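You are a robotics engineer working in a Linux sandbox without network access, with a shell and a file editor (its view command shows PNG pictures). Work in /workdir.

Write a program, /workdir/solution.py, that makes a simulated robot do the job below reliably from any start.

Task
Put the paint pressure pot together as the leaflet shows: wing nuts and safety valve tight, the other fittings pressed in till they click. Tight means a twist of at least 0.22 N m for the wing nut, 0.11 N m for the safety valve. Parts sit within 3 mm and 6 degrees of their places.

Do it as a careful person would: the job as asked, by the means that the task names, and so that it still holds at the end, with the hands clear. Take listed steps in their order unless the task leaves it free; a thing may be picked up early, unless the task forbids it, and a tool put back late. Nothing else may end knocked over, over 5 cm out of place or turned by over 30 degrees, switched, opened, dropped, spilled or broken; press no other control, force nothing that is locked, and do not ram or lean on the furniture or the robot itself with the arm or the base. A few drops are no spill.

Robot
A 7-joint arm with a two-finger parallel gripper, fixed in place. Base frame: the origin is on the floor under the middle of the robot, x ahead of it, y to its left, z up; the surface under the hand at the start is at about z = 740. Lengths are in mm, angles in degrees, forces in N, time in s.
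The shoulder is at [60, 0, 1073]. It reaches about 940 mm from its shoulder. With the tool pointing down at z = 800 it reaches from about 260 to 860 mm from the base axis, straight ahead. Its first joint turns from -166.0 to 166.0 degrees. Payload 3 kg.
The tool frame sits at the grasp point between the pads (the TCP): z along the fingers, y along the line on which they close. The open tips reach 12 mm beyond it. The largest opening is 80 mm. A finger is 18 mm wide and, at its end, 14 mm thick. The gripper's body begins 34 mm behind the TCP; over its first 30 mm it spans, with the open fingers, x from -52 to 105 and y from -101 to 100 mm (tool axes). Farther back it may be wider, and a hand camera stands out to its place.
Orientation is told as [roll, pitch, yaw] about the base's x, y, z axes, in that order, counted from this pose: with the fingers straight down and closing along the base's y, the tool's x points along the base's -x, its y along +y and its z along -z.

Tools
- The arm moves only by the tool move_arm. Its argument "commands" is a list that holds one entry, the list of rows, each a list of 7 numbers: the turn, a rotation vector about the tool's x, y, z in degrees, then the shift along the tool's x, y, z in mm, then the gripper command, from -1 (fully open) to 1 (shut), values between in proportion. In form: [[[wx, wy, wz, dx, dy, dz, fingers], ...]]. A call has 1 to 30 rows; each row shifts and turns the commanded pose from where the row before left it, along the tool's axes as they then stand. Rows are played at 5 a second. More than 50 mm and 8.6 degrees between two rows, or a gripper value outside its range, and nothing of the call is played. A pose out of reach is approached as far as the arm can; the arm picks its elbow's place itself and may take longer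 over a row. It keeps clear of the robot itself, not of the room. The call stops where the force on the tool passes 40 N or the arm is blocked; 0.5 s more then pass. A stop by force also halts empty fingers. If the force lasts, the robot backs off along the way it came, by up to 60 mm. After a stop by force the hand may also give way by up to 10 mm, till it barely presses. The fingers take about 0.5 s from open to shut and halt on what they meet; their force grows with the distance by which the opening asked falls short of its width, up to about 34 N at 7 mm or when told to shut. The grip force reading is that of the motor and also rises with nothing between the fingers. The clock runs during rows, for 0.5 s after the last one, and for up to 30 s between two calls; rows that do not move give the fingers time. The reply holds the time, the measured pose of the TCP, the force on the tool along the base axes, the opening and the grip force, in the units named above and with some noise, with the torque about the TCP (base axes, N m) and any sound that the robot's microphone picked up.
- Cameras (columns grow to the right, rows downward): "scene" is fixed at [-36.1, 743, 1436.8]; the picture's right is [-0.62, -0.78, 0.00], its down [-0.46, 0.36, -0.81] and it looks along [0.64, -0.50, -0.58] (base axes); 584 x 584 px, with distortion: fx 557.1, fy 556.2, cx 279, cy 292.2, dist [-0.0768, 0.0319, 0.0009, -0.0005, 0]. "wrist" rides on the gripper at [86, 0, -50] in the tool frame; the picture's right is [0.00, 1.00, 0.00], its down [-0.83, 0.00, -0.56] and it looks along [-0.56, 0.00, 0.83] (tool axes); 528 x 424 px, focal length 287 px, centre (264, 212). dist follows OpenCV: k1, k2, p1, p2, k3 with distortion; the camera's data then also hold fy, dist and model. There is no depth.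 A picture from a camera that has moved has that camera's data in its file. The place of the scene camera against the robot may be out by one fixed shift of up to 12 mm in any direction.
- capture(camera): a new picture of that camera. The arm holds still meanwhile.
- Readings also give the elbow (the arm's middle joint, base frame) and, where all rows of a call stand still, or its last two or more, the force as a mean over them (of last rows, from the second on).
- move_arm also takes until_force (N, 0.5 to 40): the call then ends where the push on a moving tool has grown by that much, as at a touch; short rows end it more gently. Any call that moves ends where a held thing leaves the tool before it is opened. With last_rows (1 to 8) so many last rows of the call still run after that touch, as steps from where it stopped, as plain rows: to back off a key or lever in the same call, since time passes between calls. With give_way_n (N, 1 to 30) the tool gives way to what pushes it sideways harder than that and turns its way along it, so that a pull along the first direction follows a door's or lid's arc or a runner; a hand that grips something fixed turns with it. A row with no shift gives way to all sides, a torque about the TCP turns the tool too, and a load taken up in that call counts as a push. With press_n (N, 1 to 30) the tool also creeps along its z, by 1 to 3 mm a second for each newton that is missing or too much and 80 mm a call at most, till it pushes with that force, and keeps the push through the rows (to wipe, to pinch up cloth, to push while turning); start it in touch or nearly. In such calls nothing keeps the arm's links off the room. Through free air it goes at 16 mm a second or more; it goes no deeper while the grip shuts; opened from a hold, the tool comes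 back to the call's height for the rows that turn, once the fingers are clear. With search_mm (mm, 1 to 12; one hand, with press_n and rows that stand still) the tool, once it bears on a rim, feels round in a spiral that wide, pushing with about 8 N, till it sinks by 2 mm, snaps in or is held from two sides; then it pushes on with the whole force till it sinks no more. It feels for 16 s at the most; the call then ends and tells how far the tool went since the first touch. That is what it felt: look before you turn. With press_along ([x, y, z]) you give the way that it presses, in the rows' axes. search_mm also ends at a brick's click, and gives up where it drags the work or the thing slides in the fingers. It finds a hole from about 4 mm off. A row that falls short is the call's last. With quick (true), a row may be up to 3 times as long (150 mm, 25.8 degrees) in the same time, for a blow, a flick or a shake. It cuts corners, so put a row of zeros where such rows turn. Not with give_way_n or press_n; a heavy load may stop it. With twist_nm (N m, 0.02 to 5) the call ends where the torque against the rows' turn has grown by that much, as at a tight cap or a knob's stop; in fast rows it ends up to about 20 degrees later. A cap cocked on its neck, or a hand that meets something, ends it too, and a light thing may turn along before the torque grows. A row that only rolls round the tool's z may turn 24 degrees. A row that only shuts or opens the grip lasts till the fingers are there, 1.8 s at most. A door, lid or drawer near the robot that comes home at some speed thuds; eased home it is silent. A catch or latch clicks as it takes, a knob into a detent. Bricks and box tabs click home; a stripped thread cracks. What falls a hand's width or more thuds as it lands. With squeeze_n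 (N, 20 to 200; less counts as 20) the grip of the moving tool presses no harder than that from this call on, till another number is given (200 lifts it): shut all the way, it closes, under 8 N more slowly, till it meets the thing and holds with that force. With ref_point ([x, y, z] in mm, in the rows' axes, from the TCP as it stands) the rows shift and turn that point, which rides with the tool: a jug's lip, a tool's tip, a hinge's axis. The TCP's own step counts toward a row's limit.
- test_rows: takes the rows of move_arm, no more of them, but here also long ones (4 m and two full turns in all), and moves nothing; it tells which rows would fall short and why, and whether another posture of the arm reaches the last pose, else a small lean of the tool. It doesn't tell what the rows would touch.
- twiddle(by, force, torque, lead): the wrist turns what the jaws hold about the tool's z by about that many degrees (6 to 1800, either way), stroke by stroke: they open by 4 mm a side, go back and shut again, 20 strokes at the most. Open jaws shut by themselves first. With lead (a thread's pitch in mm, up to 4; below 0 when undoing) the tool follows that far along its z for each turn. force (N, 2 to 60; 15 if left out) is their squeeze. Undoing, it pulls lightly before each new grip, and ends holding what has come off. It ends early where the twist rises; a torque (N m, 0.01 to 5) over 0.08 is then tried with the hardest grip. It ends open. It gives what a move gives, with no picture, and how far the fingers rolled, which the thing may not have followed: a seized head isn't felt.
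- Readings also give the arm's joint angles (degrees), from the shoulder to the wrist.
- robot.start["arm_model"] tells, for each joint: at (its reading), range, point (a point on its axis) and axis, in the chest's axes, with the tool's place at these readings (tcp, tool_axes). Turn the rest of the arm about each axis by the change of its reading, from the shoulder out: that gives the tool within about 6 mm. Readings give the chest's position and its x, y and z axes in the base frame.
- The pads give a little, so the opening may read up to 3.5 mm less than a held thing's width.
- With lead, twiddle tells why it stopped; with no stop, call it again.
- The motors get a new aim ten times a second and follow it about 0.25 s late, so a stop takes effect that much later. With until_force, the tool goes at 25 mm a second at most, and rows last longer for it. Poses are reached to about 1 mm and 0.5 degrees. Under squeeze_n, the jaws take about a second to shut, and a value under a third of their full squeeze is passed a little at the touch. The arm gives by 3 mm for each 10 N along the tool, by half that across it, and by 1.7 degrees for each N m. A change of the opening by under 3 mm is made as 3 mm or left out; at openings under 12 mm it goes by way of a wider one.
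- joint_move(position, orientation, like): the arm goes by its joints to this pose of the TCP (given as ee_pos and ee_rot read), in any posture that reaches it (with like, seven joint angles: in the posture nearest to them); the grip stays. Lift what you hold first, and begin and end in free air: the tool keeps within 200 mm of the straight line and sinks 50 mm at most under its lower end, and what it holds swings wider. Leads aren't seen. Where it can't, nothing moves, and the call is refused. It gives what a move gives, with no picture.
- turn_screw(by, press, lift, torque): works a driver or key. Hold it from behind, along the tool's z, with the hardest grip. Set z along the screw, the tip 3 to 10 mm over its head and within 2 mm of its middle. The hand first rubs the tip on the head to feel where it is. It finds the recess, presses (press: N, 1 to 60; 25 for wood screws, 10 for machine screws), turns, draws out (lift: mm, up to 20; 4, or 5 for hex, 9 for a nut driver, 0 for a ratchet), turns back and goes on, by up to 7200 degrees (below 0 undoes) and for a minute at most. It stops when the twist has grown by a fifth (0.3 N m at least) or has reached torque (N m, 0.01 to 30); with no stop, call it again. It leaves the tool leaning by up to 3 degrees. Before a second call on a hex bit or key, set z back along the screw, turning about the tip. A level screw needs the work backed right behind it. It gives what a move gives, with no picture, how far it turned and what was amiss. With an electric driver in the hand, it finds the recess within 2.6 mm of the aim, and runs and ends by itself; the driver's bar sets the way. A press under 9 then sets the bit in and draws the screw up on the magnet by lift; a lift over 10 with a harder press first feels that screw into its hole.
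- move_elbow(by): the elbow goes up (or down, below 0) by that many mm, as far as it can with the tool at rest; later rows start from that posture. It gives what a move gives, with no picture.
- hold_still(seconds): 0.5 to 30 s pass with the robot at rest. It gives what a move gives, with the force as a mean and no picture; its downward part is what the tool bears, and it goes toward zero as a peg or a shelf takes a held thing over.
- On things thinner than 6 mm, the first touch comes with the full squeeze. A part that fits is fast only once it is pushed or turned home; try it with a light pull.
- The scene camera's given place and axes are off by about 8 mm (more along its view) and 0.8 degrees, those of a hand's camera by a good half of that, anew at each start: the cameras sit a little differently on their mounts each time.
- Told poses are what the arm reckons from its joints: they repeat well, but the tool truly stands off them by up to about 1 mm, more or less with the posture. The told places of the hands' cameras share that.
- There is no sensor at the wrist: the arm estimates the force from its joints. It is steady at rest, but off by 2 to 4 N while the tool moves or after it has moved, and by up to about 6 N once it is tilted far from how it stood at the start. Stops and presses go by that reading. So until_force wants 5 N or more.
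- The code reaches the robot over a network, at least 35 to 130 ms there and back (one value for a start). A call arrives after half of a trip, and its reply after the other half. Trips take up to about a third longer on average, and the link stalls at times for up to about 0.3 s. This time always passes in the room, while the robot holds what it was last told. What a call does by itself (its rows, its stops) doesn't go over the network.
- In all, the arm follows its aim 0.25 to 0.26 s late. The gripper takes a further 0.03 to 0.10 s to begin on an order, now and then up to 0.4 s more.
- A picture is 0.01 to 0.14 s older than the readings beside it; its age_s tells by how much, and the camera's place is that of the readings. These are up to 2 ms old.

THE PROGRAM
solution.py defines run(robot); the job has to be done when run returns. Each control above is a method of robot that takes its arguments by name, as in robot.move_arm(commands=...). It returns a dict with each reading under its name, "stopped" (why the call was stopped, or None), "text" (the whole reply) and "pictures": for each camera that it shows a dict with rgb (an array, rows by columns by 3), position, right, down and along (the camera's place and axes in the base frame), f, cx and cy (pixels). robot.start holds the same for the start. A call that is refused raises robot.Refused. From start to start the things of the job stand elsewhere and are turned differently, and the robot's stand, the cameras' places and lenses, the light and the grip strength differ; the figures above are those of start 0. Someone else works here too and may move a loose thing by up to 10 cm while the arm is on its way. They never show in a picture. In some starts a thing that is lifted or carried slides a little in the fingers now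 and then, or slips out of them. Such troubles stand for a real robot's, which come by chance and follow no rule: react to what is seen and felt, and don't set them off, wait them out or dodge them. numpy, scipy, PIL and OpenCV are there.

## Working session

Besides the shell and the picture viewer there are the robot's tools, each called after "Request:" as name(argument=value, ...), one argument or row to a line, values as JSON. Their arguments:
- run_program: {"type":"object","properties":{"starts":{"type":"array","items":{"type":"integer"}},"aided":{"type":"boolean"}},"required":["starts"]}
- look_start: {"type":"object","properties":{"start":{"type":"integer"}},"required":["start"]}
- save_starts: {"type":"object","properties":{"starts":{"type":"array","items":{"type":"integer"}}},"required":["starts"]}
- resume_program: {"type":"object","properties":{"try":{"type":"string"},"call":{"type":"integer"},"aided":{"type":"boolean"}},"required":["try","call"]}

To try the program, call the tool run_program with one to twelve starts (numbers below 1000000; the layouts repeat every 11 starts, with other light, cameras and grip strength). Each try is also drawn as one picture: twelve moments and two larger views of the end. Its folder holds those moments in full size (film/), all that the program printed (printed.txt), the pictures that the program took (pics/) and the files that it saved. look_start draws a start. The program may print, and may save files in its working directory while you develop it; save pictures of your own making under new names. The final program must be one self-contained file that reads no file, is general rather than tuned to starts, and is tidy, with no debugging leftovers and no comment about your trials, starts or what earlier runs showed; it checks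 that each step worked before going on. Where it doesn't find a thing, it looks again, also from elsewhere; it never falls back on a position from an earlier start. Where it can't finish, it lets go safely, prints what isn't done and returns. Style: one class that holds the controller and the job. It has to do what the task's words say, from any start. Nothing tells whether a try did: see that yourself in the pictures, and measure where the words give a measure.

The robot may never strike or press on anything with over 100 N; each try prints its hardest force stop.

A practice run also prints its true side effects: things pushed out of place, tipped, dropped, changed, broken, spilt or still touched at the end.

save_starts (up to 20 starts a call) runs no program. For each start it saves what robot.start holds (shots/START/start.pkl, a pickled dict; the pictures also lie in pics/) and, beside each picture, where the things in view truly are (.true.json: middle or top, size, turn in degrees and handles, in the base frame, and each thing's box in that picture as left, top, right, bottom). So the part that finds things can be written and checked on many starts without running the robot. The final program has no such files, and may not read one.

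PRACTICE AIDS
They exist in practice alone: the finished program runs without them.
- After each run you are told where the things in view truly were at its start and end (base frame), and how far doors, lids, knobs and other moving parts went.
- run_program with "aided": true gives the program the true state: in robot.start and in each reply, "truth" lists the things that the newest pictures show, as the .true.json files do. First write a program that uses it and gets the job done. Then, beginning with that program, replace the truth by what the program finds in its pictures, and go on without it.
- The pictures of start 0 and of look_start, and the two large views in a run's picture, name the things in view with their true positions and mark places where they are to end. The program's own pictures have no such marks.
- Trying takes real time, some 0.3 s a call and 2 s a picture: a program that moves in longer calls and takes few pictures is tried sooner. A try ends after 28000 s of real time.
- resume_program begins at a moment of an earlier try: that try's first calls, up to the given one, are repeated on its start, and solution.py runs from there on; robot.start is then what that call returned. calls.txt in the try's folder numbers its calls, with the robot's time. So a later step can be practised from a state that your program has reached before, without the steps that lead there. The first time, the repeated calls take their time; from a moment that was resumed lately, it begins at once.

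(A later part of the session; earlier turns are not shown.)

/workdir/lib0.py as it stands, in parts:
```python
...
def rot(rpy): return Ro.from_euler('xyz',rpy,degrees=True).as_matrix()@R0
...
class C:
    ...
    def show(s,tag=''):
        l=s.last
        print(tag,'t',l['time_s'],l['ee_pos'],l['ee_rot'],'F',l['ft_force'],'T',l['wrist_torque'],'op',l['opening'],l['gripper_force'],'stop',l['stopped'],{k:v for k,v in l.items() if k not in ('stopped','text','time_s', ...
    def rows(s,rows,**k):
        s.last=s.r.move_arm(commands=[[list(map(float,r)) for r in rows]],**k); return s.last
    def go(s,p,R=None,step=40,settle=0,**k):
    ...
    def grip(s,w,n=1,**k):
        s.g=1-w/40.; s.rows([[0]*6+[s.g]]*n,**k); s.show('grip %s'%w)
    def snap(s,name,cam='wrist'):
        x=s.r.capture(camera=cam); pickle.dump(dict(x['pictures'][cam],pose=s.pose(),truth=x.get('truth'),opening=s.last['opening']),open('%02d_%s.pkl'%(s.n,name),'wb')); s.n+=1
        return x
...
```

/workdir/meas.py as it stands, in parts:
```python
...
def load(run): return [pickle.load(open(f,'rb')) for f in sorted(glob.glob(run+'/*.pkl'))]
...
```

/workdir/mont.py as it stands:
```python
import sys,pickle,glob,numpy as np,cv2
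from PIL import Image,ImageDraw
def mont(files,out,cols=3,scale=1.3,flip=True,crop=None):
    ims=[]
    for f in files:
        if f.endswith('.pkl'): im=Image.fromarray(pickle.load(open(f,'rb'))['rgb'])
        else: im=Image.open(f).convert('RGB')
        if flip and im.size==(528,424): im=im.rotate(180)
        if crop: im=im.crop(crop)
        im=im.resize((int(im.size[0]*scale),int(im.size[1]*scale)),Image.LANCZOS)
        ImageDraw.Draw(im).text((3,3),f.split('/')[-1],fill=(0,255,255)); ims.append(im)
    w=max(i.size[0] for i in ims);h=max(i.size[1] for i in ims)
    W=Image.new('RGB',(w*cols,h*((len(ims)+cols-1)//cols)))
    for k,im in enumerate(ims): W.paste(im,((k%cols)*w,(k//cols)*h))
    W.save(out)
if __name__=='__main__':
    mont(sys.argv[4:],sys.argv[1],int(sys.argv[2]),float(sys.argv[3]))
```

View /workdir/pics/a.png

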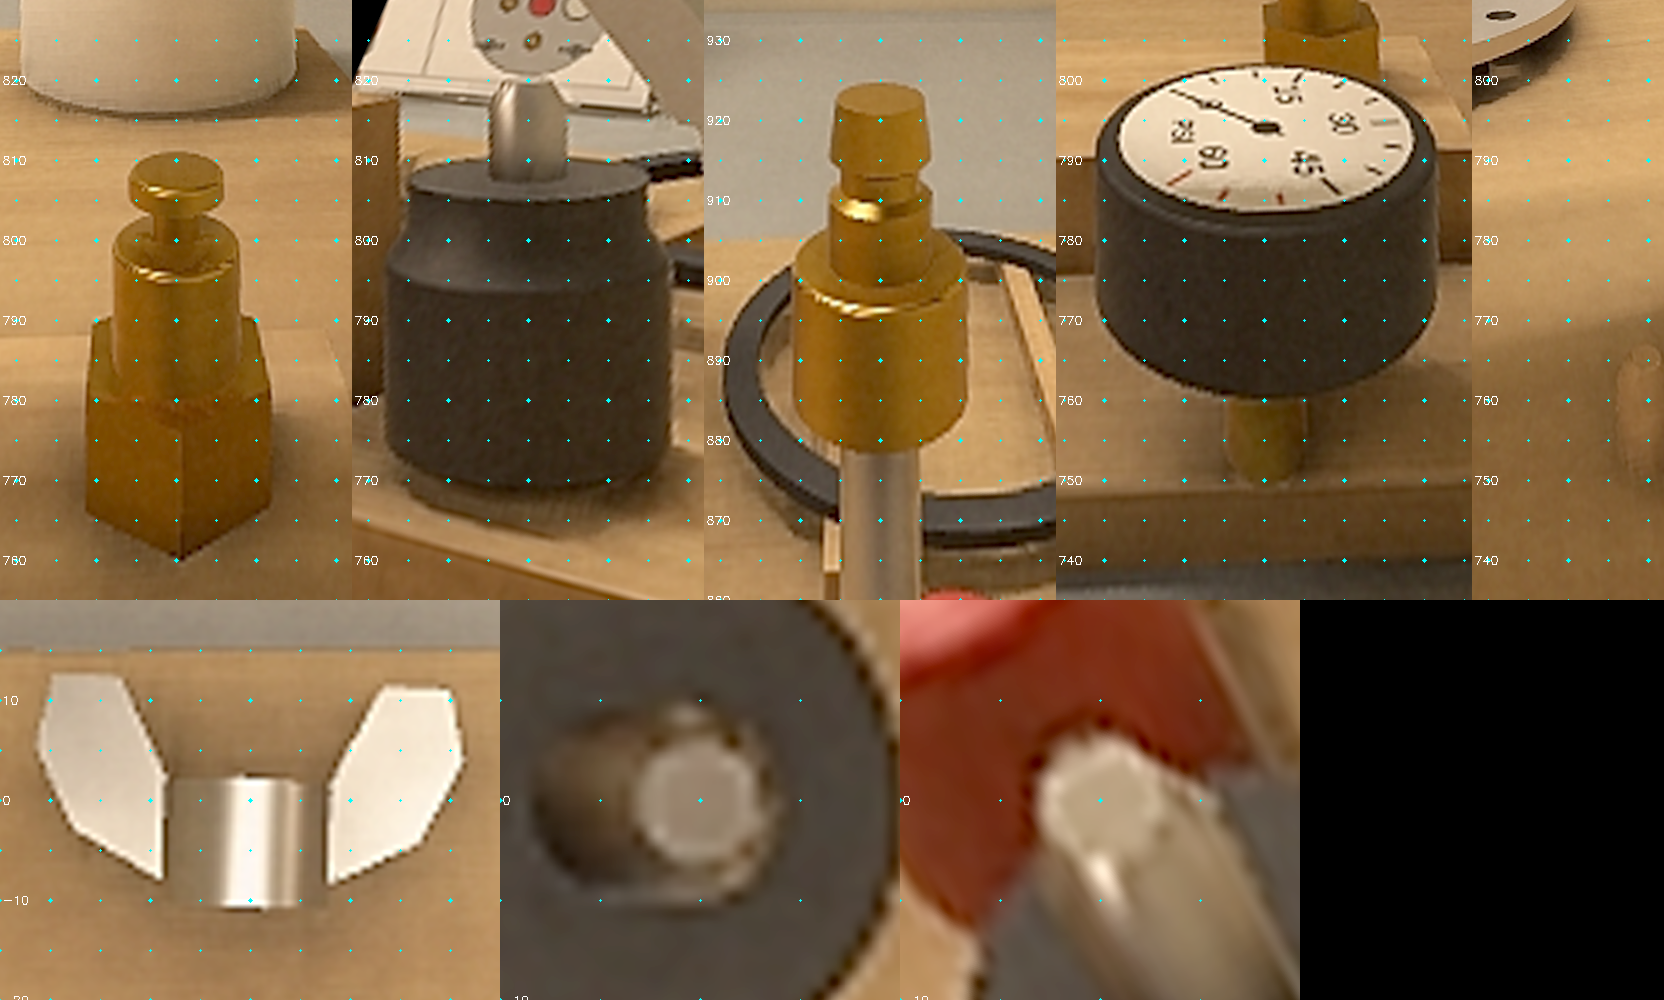

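View /workdir/pics/b.png

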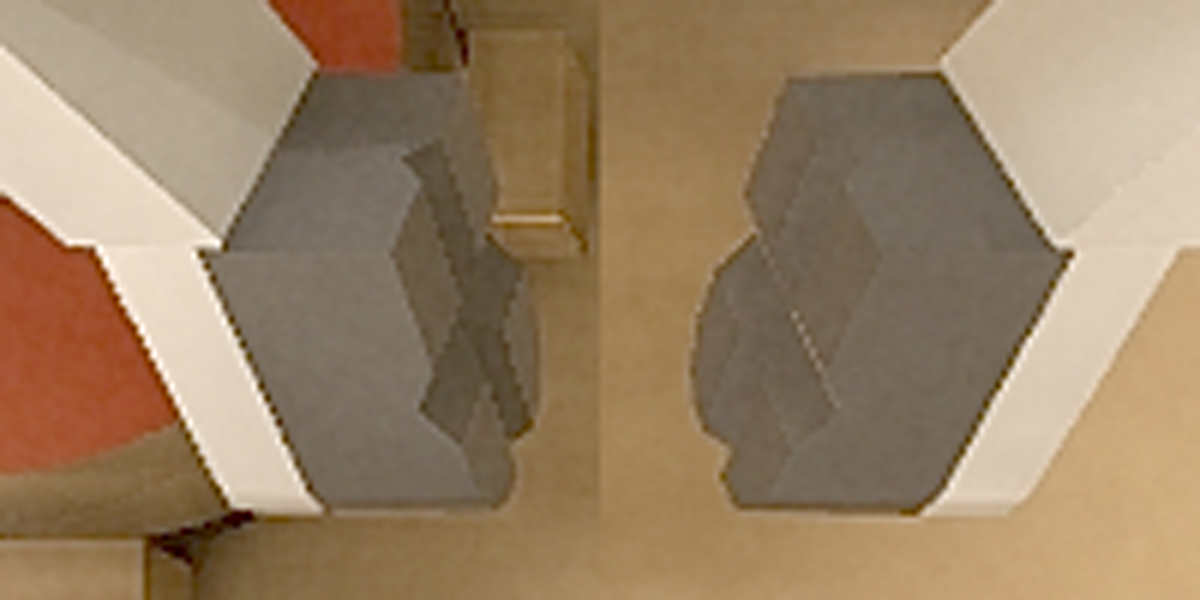

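```bash
cd /workdir
cat > solution.py <<'EOF'
import sys; sys.path.insert(0,'/workdir')
from lib0 import *
def run(robot):
    c=C(robot)
    c.go([450,300,1150],rot([0,0,30]))
    c.go([290,490,1090],rot([0,0,51.6]),settle=2); c.snap('side','scene')
    c.go([290,490,1090],rot([0,0,141.6]),settle=2); c.snap('front','scene')
    c.go([290,490,1090],rot([0,0,51.6]),settle=2)
    c.go([300,480,1150],rot([-36,0,51.6]),settle=2); c.snap('side2','scene')
    print(c.last['text'])
    c.go([300,480,1150],rot([0,0,51.6]),settle=2)
    print(robot.test_rows(commands=[[[0,0,0,0,0,300,-1],[0,0,0,-900,0,0,-1]]]))
    print(robot.test_rows(commands=[[[0,0,0,0,0,100,-1]]]))
    c.go([500,450,900],rot([0,0,0]),settle=2)
    for k in range(3): c.rows([[0,0,0,0,0,0,-1]]); c.show('zero')
    for k in range(3): c.rows([[0,0,0,0.3,0,0,-1]]); c.show('small')
    c.go([600,300,830],rot([0,0,0]),settle=2)
    c.go([540,230,790],rot([0,0,0]),settle=2)
    c.g=1
    c.grip(0,3); c.snap('closed')
    c.grip(30,3); c.snap('g30')
    c.grip(0,3)
    c.go([520,230,755],step=5,until_force=6); print(c.last['text'])
    c.rows([[0,0,0,0,0,0,1]]*3); c.show('zero')
    c.go([520,230,790])
    print(robot.hold_still(seconds=1)['text'])
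EOF
```

```text
(no output)
```

Request:
run_program(
  starts=[0],
)

```text
start 0: the program ran to its end; ended at 38 s after 29 calls; force stops 1, the hardest at 40 N; side effects: none; picture: runs/006_start0/film.png
truly, at the start (base frame, mm): pot liner middle [776.0, -227.0, 813.0], turned 46.0 degrees; lid gasket middle [746.0, -55.0, 766.0], turned -90.0 degrees; pot lid middle [721.0, 385.0, 782.0], turned -90.0 degrees; wing nut middle [496.0, 532.0, 760.0], turned -108.0 degrees; wing nut middle [507.0, 453.0, 760.0], turned -92.0 degrees; wing nut middle [572.0, 449.0, 760.0], turned 73.0 degrees; wing nut middle [483.0, 608.0, 748.0], turned 17.0 degrees; pickup tube middle [556.0, -25.0, 837.0], turned -90.0 degrees; air regulator middle [556.0, -90.0, 789.0], turned -90.0 degrees; regulator knob middle [635.0, -45.0, 763.0], turned 84.0 degrees; pressure gauge middle [493.0, -212.0, 773.0], turned -177.0 degrees; safety valve middle [556.0, -225.0, 785.0], turned -90.0 degrees; pressure pot middle [706.0, 145.0, 831.0], turned -90.0 degrees
truly, at the end (base frame, mm): pot liner middle [776.0, -227.0, 813.0], turned 46.0 degrees; pot lid middle [721.0, 385.0, 782.0], turned -90.0 degrees; wing nut middle [497.0, 535.0, 760.0], turned -108.0 degrees; wing nut middle [507.0, 450.0, 760.0], turned -92.0 degrees; wing nut middle [572.0, 446.0, 760.0], turned 73.0 degrees; wing nut middle [483.0, 608.0, 748.0], turned 17.0 degrees; air regulator middle [556.0, -90.0, 789.0], turned -90.0 degrees; pressure gauge middle [493.0, -212.0, 773.0], turned -177.0 degrees; safety valve middle [556.0, -225.0, 785.0], turned -90.0 degrees; paint pot board middle [671.0, 145.0, 776.0], turned -90.0 degrees; pressure pot middle [706.0, 145.0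, 831.0], turned -90.0 degrees
0. 790.] [0. 0. 0.] -> t 27.7 [539.8, 229.7, 789.6] [0.1, 0.2, 0.2] F [0.5, -0.8, -1.3] T [0.1, 0.33, 0.06] op 79.9 0.1 stop None {'mean force': [0.25, -0.92, -1.39]}
grip 0 t 29.5 [539.8, 229.8, 789.6] [0.0, 0.3, 0.2] F [0.6, -0.7, -1.5] T [0.08, 0.33, 0.08] op 0.0 26.3 stop None {'mean force': [0.72, -0.73, -1.44]}
grip 30 t 31.1 [539.8, 229.8, 789.6] [0.0, 0.3, 0.2] F [0.6, -0.8, -1.4] T [0.1, 0.32, 0.07] op 30.0 0.1 stop None {'mean force': [0.71, -0.72, -1.42]}
grip 0 t 32.5 [539.8, 229.8, 789.6] [0.0, 0.3, 0.2] F [0.9, -0.7, -1.3] T [0.1, 0.37, 0.09] op 0.0 25.9 stop None {'mean force': [0.71, -0.74, -1.42]}
go [520. 230. 755.] [0.  0.3 0.2] -> t 34.6 [524.5, 230.0, 764.6] [0.0, 0.1, 0.2] F [0.1, -0.8, -0.5] T [0.13, -0.03, -0.1] op 0.0 0.0 stop stopped in row 8: the force on the tool passed its limit at 40 N (the readings are from after the stop); the commanded pose is now the measured one {'stops so far': '1, the hardest at 40 N', 'stopped in row 8': 'the force on the tool passed its limit at 40 N (the readings are from after the stop); the commanded pose is now the measured one'}
time_s: 34.6
ee_pos: [524.5, 230.0, 764.6]
ee_rot: [0.0, 0.1, 0.2]
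ft_force: [0.1, -0.8, -0.5]
wrist_torque: [0.13, -0.03, -0.1]
opening: 0.0
gripper_force: 0.0
joint angles: [9.6, 30.6, 14.0, 130.8, -20.3, 20.6, 40.6]
elbow: [283.1, 58.1, 1303.9]
joints allow a turn about the tool's z of: [130.0, -280.0]
chest position: [-0.1, -0.1, 1073.1]
chest axes: [[1.0, 0.0, 0.0], [0.0, 1.0, 0.0], [0.0, 0.0, 1.0]]
stops so far: 1, the hardest at 40 N
stopped in row 8: the force on the tool passed its limit at 40 N (the readings are from after the stop); the commanded pose is now the measured one
zero t 35.8 [524.7, 230.1, 764.7] [0.0, 0.1, 0.2] F [0.2, -0.8, -0.5] T [0.14, -0.02, -0.08] op 0.0 0.1 stop None {'mean force': [0.2, -0.77, -0.55], 'stops so far': '1, the hardest at 40 N'}
go [520. 230. 790.] [0.  0.1 0.2] -> t 36.6 [520.0, 230.0, 789.5] [0.0, 0.0, 0.2] F [0.2, -1.0, -1.1] T [-0.03, 0.04, -0.23] op 0.0 0.1 stop None {'stops so far': '1, the hardest at 40 N'}
time_s: 38.2
ee_pos: [520.1, 230.0, 789.3]
ee_rot: [0.0, 0.1, 0.2]
ft_force: [0.4, -1.0, -0.8]
mean force: [0.36, -0.88, -0.83]
wrist_torque: [-0.01, 0.05, -0.22]
opening: 0.0
gripper_force: 0.1
joint angles: [8.2, 26.5, 16.0, 132.8, -18.3, 22.8, 39.4]
elbow: [265.8, 53.1, 1320.9]
chest position: [-0.1, -0.1, 1073.1]
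chest axes: [[1.0, 0.0, 0.0], [0.0, 1.0, 0.0], [0.0, 0.0, 1.0]]
stops so far: 1, the hardest at 40 N
```

```bash
cd /workdir; R=runs/006_start0; grep -v '^go' $R/printed.txt | head -40 | cut -c1-420; cat > m4.py <<'EOF'
from meas import *
import lib0
A=load('runs/006_start0')
def sproj(p,X):
    R=np.array([p['right'],p['down'],p['along']]); q=(X-p['position'])@R.T
    K=np.array([[p['f'],0,p['cx']],[0,p['fy'],p['cy']],[0,0,1]])
    return cv2.projectPoints(q.reshape(-1,1,3),np.zeros(3),np.zeros(3),K,np.array(p['dist']))[0].reshape(X.shape[:-1]+(2,))
out=[]
for k,ax in ((2,0),(0,0),(1,1)):
    p=A[k]; t,R=p['pose']; s=2
    U,V=np.meshgrid(np.arange(-140,140,1/s),np.arange(-280,40,1/s))
    P=sproj(p,t+U[...,None]*R[:,ax]+V[...,None]*R[:,2]).astype(np.float32)
    im=cv2.remap(p['rgb'],P[...,0],P[...,1],cv2.INTER_CUBIC)[...,::-1].copy()
    for a in range(-140,140,20):
        for b in range(-280,40,20): cv2.circle(im,((a+140)*s,(b+280)*s),3 if a==0 and b==0 else 1,(255,255,0),-1)
    out.append(im)
cv2.imwrite('pics/a.png',np.hstack(out))
EOF
python3 m4.py
```

```text
time_s: 14.3
ee_pos: [300.2, 480.1, 1150.8]
ee_rot: [-35.7, -0.2, 51.7]
ft_force: [0.8, -1.9, -2.2]
mean force: [1.01, -2.15, -1.68]
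wrist_torque: [-0.06, 0.08, 0.04]
opening: 79.9
gripper_force: 0.1
joint angles: [32.5, 4.0, 44.1, 105.0, -34.7, 89.4, 31.0]
elbow: [98.0, 92.0, 1384.1]
joints allow a turn about the tool's z of: [80.0, -240.0]
chest position: [-0.1, -0.1, 1073.1]
chest axes: [[1.0, 0.0, 0.0], [0.0, 1.0, 0.0], [0.0, 0.0, 1.0]]
{'stopped': None, 'text': 'would fall short: row 2 (row 2: the arm is stretched; short by 626.0 mm and 0.0 degrees; no clear posture reaches the last pose from here)', 'would fall short': 'row 2 (row 2: the arm is stretched; short by 626.0 mm and 0.0 degrees; no clear posture reaches the last pose from here)', 'pictures': {}}
{'stopped': None, 'text': 'every row is in reach', 'every row is in reach': '', 'pictures': {}}
zero t 20.2 [499.8, 449.9, 900.7] [0.4, 0.0, 0.0] F [1.2, -0.4, -1.1] T [0.04, 0.14, 0.02] op 79.9 0.1 stop None {'mean force': [1.31, -0.52, -1.14]}
zero t 21.0 [499.8, 449.9, 900.6] [0.4, 0.0, 0.0] F [1.2, -0.5, -1.0] T [0.04, 0.15, 0.01] op 79.9 0.0 stop None {'mean force': [1.31, -0.54, -1.13]}
zero t 21.8 [499.8, 449.9, 900.6] [0.4, 0.0, 0.0] F [1.3, -0.5, -1.0] T [0.04, 0.14, 0.03] op 79.9 0.1 stop None {'mean force': [1.32, -0.51, -1.14]}
small t 22.5 [499.8, 449.9, 900.6] [0.4, 0.0, 0.0] F [1.4, -0.6, -1.1] T [0.06, 0.18, 0.02] op 79.9 0.0 stop None {}
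small t 23.3 [499.0, 450.8, 900.5] [0.4, 0.0, 0.0] F [1.3, -0.8, -1.2] T [0.08, 0.15, -0.04] op 79.9 0.0 stop None {}
small t 24.1 [499.1, 450.7, 900.6] [0.4, 0.0, 0.0] F [1.3, -0.9, -1.1] T [0.09, 0.15, -0.04] op 79.9 0.0 stop None {}
grip 0 t 29.5 [539.8, 229.8, 789.6] [0.0, 0.3, 0.2] F [0.6, -0.7, -1.5] T [0.08, 0.33, 0.08] op 0.0 26.3 stop None {'mean force': [0.72, -0.73, -1.44]}
grip 30 t 31.1 [539.8, 229.8, 789.6] [0.0, 0.3, 0.2] F [0.6, -0.8, -1.4] T [0.1, 0.32, 0.07] op 30.0 0.1 stop None {'mean force': [0.71, -0.72, -1.42]}
grip 0 t 32.5 [539.8, 229.8, 789.6] [0.0, 0.3, 0.2] F [0.9, -0.7, -1.3] T [0.1, 0.37, 0.09] op 0.0 25.9 stop None {'mean force': [0.71, -0.74, -1.42]}
time_s: 34.6
ee_pos: [524.5, 230.0, 764.6]
ee_rot: [0.0, 0.1, 0.2]
ft_force: [0.1, -0.8, -0.5]
wrist_torque: [0.13, -0.03, -0.1]
opening: 0.0
gripper_force: 0.0
joint angles: [9.6, 30.6, 14.0, 130.8, -20.3, 20.6, 40.6]
elbow: [283.1, 58.1, 1303.9]
joints allow a turn about the tool's z of: [130.0, -280.0]
chest position: [-0.1, -0.1, 1073.1]
chest axes: [[1.0, 0.0, 0.0], [0.0, 1.0, 0.0], [0.0, 0.0, 1.0]]
stops so far: 1, the hardest at 40 N
stopped in row 8: the force on the tool passed its limit at 40 N (the readings are from after the stop); the commanded pose is now the measured one
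zero t 35.8 [524.7, 230.1, 764.7] [0.0, 0.1, 0.2] F [0.2, -0.8, -0.5] T [0.14, -0.02, -0.08] op 0.0 0.1 stop None {'mean force': [0.2, -0.77, -0.55], 'stops so far': '1, the hardest at 40 N'}
time_s: 38.2
```

View /workdir/pics/a.png

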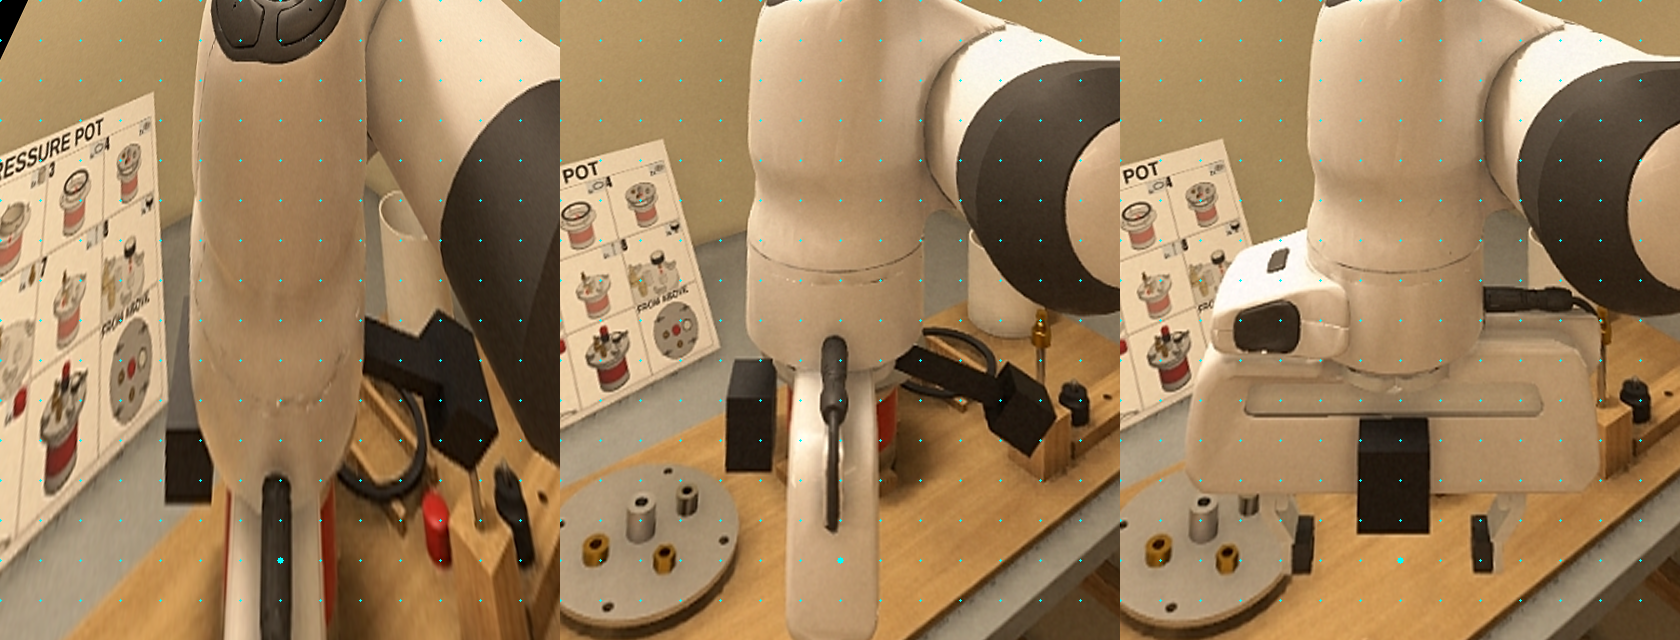

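```bash
cd /workdir
cat > lib0.py <<'EOF'
import numpy as np, pickle
from scipy.spatial.transform import Rotation as Ro
R0=np.diag([-1.,1,-1])
def rot(rpy): return Ro.from_euler('xyz',rpy,degrees=True).as_matrix()@R0
def rpy(R): return Ro.from_matrix(R@R0).as_euler('xyz',degrees=True)
def Y(a): return rot([0,0,a])
SKIP=('stopped','text','time_s','ee_pos','ee_rot','ft_force','wrist_torque','opening','gripper_force','joint angles','elbow',"joints allow a turn about the tool's z of",'chest position','chest axes','pictures','truth','mean force','stops so far')
class C:
    def __init__(s,robot,g=-1):
        s.r=robot; s.last=robot.start; s.g=g; s.n=0
        if 'ee_pos' not in s.last: s.last=robot.hold_still(seconds=.5)
        s.sync()
    def sync(s): s.cp,s.cR=s.pose()
    def pose(s): return np.array(s.last['ee_pos']),rot(s.last['ee_rot'])
    def show(s,tag='',j=False):
        l=s.last
        print(tag,'t',l['time_s'],l['ee_pos'],l['ee_rot'],'F',l['ft_force'],'T',l['wrist_torque'],'op',l['opening'],l['gripper_force'],np.round(l['joint angles']).astype(int).tolist() if j else '',{k:v for k,v in l.items() if k not in SKIP} or '')
    def rows(s,rows,**k):
        s.last=s.r.move_arm(commands=[[list(map(float,r)) for r in rows]],**k)
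        for r in rows: s.cp=s.cp+s.cR@np.array(r[3:6],float); s.cR=s.cR@Ro.from_rotvec(np.radians(r[:3])).as_matrix()
        if s.last['stopped'] or 'press_n' in k or 'give_way_n' in k or any('out of reach' in x for x in s.last): s.sync()
        return s.last
    def go(s,p,R=None,step=40,astep=8,settle=0,j=False,**k):
        p0,Ra=s.cp,s.cR; p=np.array(p,float)
        if R is None: R=Ra
        w=Ro.from_matrix(Ra.T@R).as_rotvec()
        n=int(max(1,np.ceil(np.linalg.norm(p-p0)/step),np.ceil(np.degrees(np.linalg.norm(w))/astep)))
        rows=[];Rc=Ra
        for i in range(n):
            rows.append([*np.degrees(w/n),*(Rc.T@(p-p0)/n),s.g]); Rc=Rc@Ro.from_rotvec(w/n).as_matrix()
        rows+=[[0]*6+[s.g]]*settle
        for i in range(0,len(rows),30):
            s.rows(rows[i:i+30],**k)
            if s.last['stopped']: break
        s.show('go %s ->'%(p.round(1)),j)
    def grip(s,w,n=1,**k):
        s.g=1-w/40.; s.rows([[0]*6+[s.g]]*n,**k); s.show('grip %s'%w)
    def snap(s,name,cam='wrist',what=None):
        x=s.r.capture(camera=cam); pickle.dump(dict(x['pictures'][cam],pose=s.pose(),truth=x.get('truth'),opening=s.last['opening']),open('%02d_%s.pkl'%(s.n,name),'wb')); s.n+=1
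        T=x.get('truth') or []
        if isinstance(T,dict): T=T['things']
        for t in T:
            if what and what in t['name']: print('   truth',t['name'],t['centre'],t['yaw'],t['tilt'],t['foot_top_z'])
        return x
    def lookpose(s,target,dist,pitch,yaw=0):
        R=rot([0,pitch,yaw]); a=R@np.array([-.56,0,.83]); a/=np.linalg.norm(a)
        c=np.array(target)-a*dist; return c-R@np.array([86,0,-50.]),R
    def look(s,name,target,dist,pitch,yaw=0,what=None):
        s.go(*s.lookpose(target,dist,pitch,yaw),settle=2)
        return s.snap(name,what=what)
    def up(s,z=1000,**k): s.go([s.cp[0],s.cp[1],z],**k)
EOF
cat > solution.py <<'EOF'
import sys; sys.path.insert(0,'/workdir')
from lib0 import *
def run(robot):
    c=C(robot); X,Yy=705.3,144.5
    # liner
    c.g=0
    c.go([775.5,-227.5+55,920],Y(0)); c.go([775.5,-227.5+55,874],step=10,settle=1)
    c.grip(0,2); c.up(930,step=15); c.snap('liner',what='liner'); c.up(1050)
    c.go([X,Yy+55,1050],settle=1); c.up(1020,step=10,settle=2); c.snap('linerover',what='liner')
    c.up(898.5,step=6,until_force=8); c.snap('linerin',what='liner'); c.grip(14,2); c.up(1000); c.snap('linerdone',what='liner')
    # gasket
    c.g=1-30/40
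    c.go([X+40,Yy-200-70.2,1000]); c.up(800); c.up(777,step=5,settle=1); c.grip(0,2); c.up(800,step=10); c.snap('gasket',what='gasket'); c.up(950)
    c.go([X,Yy-70.2,950],settle=1); c.up(910,step=10,settle=2); c.snap('gasketover',what='gasket')
    c.up(896,step=2,until_force=6); c.snap('gasketon',what='gasket'); c.grip(20,2); c.up(1000); c.look('gasketdone',[X,Yy,885],200,0,what='gasket')
    # lid
    c.g=1-50/40
    c.go([X+15,Yy+240,1000],Y(0)); c.up(820); c.up(788,step=8,settle=1); c.grip(0,2); c.up(820,step=10,settle=2); c.snap('lid',what='pot lid'); c.up(960)
    c.go([X,Yy,960],settle=1); c.up(940,step=5,settle=2); c.snap('lidover',what='pot lid')
    c.up(905,step=2,until_force=8); c.snap('lidon',what='pot lid')
EOF
```

```text
(no output)
```

Request:
run_program(
  starts=[0],
  aided=true,
)

```text
start 0: the program ran to its end; ended at 58 s after 42 calls; force stops 0; side effects: pp lid is still touched; picture: runs/007_start0/film.png
truly, at the start (base frame, mm): pot liner middle [776.0, -227.0, 813.0], turned 46.0 degrees; lid gasket middle [746.0, -55.0, 766.0], turned -90.0 degrees; pot lid middle [721.0, 385.0, 782.0], turned -90.0 degrees; wing nut middle [496.0, 532.0, 760.0], turned -108.0 degrees; wing nut middle [507.0, 453.0, 760.0], turned -92.0 degrees; wing nut middle [572.0, 449.0, 760.0], turned 73.0 degrees; wing nut middle [483.0, 608.0, 748.0], turned 17.0 degrees; pickup tube middle [556.0, -25.0, 837.0], turned -90.0 degrees; air regulator middle [556.0, -90.0, 789.0], turned -90.0 degrees; regulator knob middle [635.0, -45.0, 763.0], turned 84.0 degrees; pressure gauge middle [493.0, -212.0, 773.0], turned -177.0 degrees; safety valve middle [556.0, -225.0, 785.0], turned -90.0 degrees; pressure pot middle [706.0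, 145.0, 831.0], turned -90.0 degrees
truly, at the end (base frame, mm): pot lid middle [707.0, 144.0, 905.0], turned -90.0 degrees; wing nut middle [497.0, 535.0, 760.0], turned -108.0 degrees; wing nut middle [507.0, 455.0, 760.0], turned -92.0 degrees; wing nut middle [573.0, 451.0, 760.0], turned 73.0 degrees; wing nut middle [483.0, 608.0, 748.0], turned 17.0 degrees; pickup tube middle [556.0, -25.0, 837.0], turned -90.0 degrees; air regulator middle [556.0, -90.0, 789.0], turned -90.0 degrees; regulator knob middle [635.0, -45.0, 763.0], turned 84.0 degrees; pressure gauge middle [493.0, -212.0, 773.0], turned -177.0 degrees; safety valve middle [556.0, -225.0, 785.0], turned -90.0 degrees; pressure pot middle [706.0, 145.0, 831.0], turned -90.0 degrees; paint pot board middle [671.0, 145.0, 776.0], turned -90.0 degrees; leaflet middle [1054.0, 362.0, 873.0], turned -83.0 degrees
0.1, 0.0] F [0.1, -1.1, -1.9] T [0.08, 0.08, -0.06] op 10.8 33.9  
go [705.3  74.3 950. ] -> t 32.6 [704.5, 74.6, 950.7] [0.1, 0.0, 0.0] F [-0.1, -0.1, -1.1] T [0.08, -0.01, -0.04] op 10.8 34.3  
go [705.3  74.3 910. ] -> t 34.4 [704.8, 74.3, 910.6] [0.1, 0.0, 0.0] F [-0.5, -1.4, -0.6] T [0.23, -0.04, 0.17] op 10.8 33.8  
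   truth lid gasket [704.0, 144.0, 901.0] -88.0 1 [897.0, 905.0]
go [705.3  74.3 896. ] -> t 36.5 [705.0, 74.4, 897.3] [0.1, -0.1, 0.0] F [-0.3, -1.3, 1.7] T [0.02, 0.12, 0.24] op 10.8 34.3  
   truth lid gasket [704.0, 144.0, 888.0] -88.0 1 [884.0, 892.0]
grip 20 t 37.8 [705.0, 74.5, 897.3] [0.2, -0.1, 0.0] F [0.4, -1.5, 2.1] T [0.12, 0.2, 0.28] op 19.7 0.9  
go [ 705.3   74.3 1000. ] -> t 39.0 [704.0, 73.7, 1000.1] [0.1, -0.1, 0.0] F [0.6, -1.7, -1.7] T [0.15, 0.11, -0.1] op 19.7 0.0  
go [ 679.4  144.5 1000.8] -> t 40.4 [678.7, 144.7, 1001.4] [0.1, -0.1, 0.0] F [1.5, -0.8, -0.5] T [-0.05, 0.22, -0.01] op 19.7 0.1  
   truth lid gasket [704.0, 144.0, 884.0] -89.0 0 [882.0, 887.0]
go [ 720.3  384.5 1000. ] -> t 42.5 [719.8, 383.7, 1001.0] [0.0, -0.1, 0.0] F [1.1, -1.5, -1.6] T [0.05, 0.17, 0.13] op 49.8 0.0  
go [720.3 384.5 820. ] -> t 44.2 [719.6, 384.5, 820.6] [0.1, 0.0, 0.0] F [0.3, -1.1, -1.8] T [0.07, -0.02, -0.18] op 49.8 0.0  
go [720.3 384.5 788. ] -> t 45.8 [719.6, 384.8, 799.9] [-0.9, -0.4, -0.3] F [-7.9, -6.3, 16.8] T [-0.54, 0.15, -0.09] op 50.5 1.9  
grip 0 t 47.1 [721.2, 386.5, 798.0] [0.1, -0.5, -0.1] F [-0.4, 0.3, 12.6] T [-0.03, 0.12, -0.05] op 27.9 34.3  
go [720.3 384.5 820. ] -> t 48.9 [719.5, 384.3, 819.9] [0.1, 0.0, -0.1] F [0.5, -0.9, -5.9] T [0.09, 0.13, 0.01] op 27.9 34.0  
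   truth pot lid [721.0, 384.0, 804.0] -90.0 0 [786.0, 822.0]
go [720.3 384.5 960. ] -> t 50.5 [719.2, 384.2, 960.6] [0.1, 0.0, -0.1] F [0.8, -1.0, -6.0] T [0.12, 0.18, 0.03] op 27.9 34.1  
go [705.3 144.5 960. ] -> t 52.7 [704.8, 144.3, 960.8] [0.1, 0.0, -0.1] F [1.3, -0.6, -6.6] T [0.14, 0.32, -0.05] op 27.9 33.8  
go [705.3 144.5 940. ] -> t 54.5 [705.0, 144.7, 940.1] [0.1, 0.0, -0.1] F [-0.5, -1.2, -5.5] T [0.05, 0.08, 0.2] op 27.9 34.4  
   truth pot lid [707.0, 144.0, 924.0] -90.0 0 [906.0, 942.0]
go [705.3 144.5 905. ] -> t 58.1 [705.5, 144.3, 921.0] [0.0, 0.0, -0.1] F [-0.8, -0.9, -3.7] T [0.09, 0.1, 0.24] op 27.9 33.7  {'stopped in row 14': "the force on the tool changed by as much as was asked; the commanded pose now lies on the row's line, as far along as the tool got"}
   truth pot lid [707.0, 144.0, 905.0] -90.0 0 [887.0, 923.0]
```

```bash
cd /workdir; R=runs/007_start0; head -28 $R/printed.txt | cut -c1-200; python3 mont.py pics/a.png 4 0.85 $R/*.pkl
```

```text
go [ 775.5 -172.5  920. ] -> t 2.4 [775.0, -173.7, 921.3] [0.0, 0.1, 0.0] F [0.1, -1.2, -0.2] T [-0.02, 0.04, -0.09] op 40.0 0.1  
go [ 775.5 -172.5  874. ] -> t 4.2 [775.7, -172.5, 873.9] [0.0, 0.0, 0.0] F [-0.4, -0.5, -0.7] T [0.06, 0.02, -0.07] op 40.0 0.1  
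grip 0 t 5.4 [775.9, -172.4, 874.7] [-0.3, -0.1, 0.1] F [0.1, 0.6, 1.1] T [-0.11, -0.07, -0.05] op 3.1 33.6  
go [ 775.5 -172.5  930. ] -> t 6.8 [774.7, -172.9, 930.4] [0.1, 0.0, 0.0] F [-0.3, 0.0, -1.9] T [0.12, -0.06, 0.05] op 3.2 33.8  
   truth pot liner [775.0, -226.0, 868.0] 46.0 2 [805.0, 931.0]
go [ 775.5 -172.5 1050. ] -> t 8.1 [774.9, -173.0, 1049.5] [0.1, 0.1, 0.0] F [-0.2, -1.0, -2.9] T [0.18, -0.09, 0.07] op 3.2 34.6  
go [ 705.3  199.5 1050. ] -> t 11.0 [705.7, 199.4, 1050.6] [0.1, 0.0, 0.0] F [0.3, -1.0, -1.6] T [0.07, 0.14, -0.14] op 3.2 34.2  
go [ 705.3  199.5 1020. ] -> t 12.6 [705.2, 199.3, 1020.5] [0.1, 0.0, 0.0] F [0.0, -0.6, -1.1] T [0.16, 0.01, 0.0] op 3.2 33.8  
   truth pot liner [705.0, 146.0, 958.0] 46.0 2 [895.0, 1021.0]
go [705.3 199.5 898.5] -> t 18.1 [705.8, 199.5, 899.1] [0.1, 0.0, 0.0] F [-1.0, -0.3, -1.9] T [0.13, -0.09, 0.32] op 3.2 34.0  
   truth pot liner [706.0, 146.0, 836.0] 46.0 2 [773.0, 900.0]
grip 14 t 19.4 [705.9, 199.5, 898.8] [0.1, 0.0, 0.0] F [-1.0, -0.4, -0.9] T [0.08, -0.07, 0.32] op 14.1 0.1  
go [ 705.3  199.5 1000. ] -> t 20.6 [705.3, 199.5, 999.9] [0.1, 0.0, 0.0] F [-0.7, -1.2, -2.2] T [-0.05, -0.21, 0.07] op 14.1 0.1  
   truth pot liner [706.0, 147.0, 818.0] 46.0 0 [757.0, 879.0]
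go [ 745.3 -125.7 1000. ] -> t 23.1 [745.2, -125.0, 999.4] [0.3, 0.0, 0.2] F [-0.4, -0.5, -0.3] T [-0.01, 0.04, -0.1] op 30.2 0.1  
go [ 745.3 -125.7  800. ] -> t 24.9 [745.2, -126.1, 800.4] [0.1, -0.1, 0.0] F [-0.4, -0.5, -0.4] T [0.0, -0.12, -0.06] op 30.2 0.1  
go [ 745.3 -125.7  777. ] -> t 26.7 [744.8, -125.6, 777.4] [0.1, 0.0, 0.0] F [1.0, -1.7, 0.0] T [0.08, 0.22, 0.09] op 30.2 0.0  
grip 0 t 27.9 [744.7, -125.5, 777.2] [0.1, 0.0, 0.0] F [1.4, -1.5, -0.2] T [0.06, 0.25, 0.08] op 10.8 34.1  
go [ 745.3 -125.7  800. ] -> t 29.1 [744.8, -125.6, 800.3] [0.1, 0.0, 0.0] F [0.0, -1.2, -2.1] T [0.05, 0.17, -0.2] op 10.8 33.7  
   truth lid gasket [744.0, -56.0, 791.0] -88.0 1 [787.0, 795.0]
go [ 745.3 -125.7  950. ] -> t 30.6 [744.5, -125.7, 949.9] [0.1, 0.1, 0.0] F [0.1, -1.1, -1.9] T [0.08, 0.08, -0.06] op 10.8 33.9  
go [705.3  74.3 950. ] -> t 32.6 [704.5, 74.6, 950.7] [0.1, 0.0, 0.0] F [-0.1, -0.1, -1.1] T [0.08, -0.01, -0.04] op 10.8 34.3  
go [705.3  74.3 910. ] -> t 34.4 [704.8, 74.3, 910.6] [0.1, 0.0, 0.0] F [-0.5, -1.4, -0.6] T [0.23, -0.04, 0.17] op 10.8 33.8  
   truth lid gasket [704.0, 144.0, 901.0] -88.0 1 [897.0, 905.0]
go [705.3  74.3 896. ] -> t 36.5 [705.0, 74.4, 897.3] [0.1, -0.1, 0.0] F [-0.3, -1.3, 1.7] T [0.02, 0.12, 0.24] op 10.8 34.3  
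   truth lid gasket [704.0, 144.0, 888.0] -88.0 1 [884.0, 892.0]
grip 20 t 37.8 [705.0, 74.5, 897.3] [0.2, -0.1, 0.0] F [0.4, -1.5, 2.1] T [0.12, 0.2, 0.28] op 19.7 0.9  
go [ 705.3   74.3 1000. ] -> t 39.0 [704.0, 73.7, 1000.1] [0.1, -0.1, 0.0] F [0.6, -1.7, -1.7] T [0.15, 0.11, -0.1] op 19.7 0.0  
```

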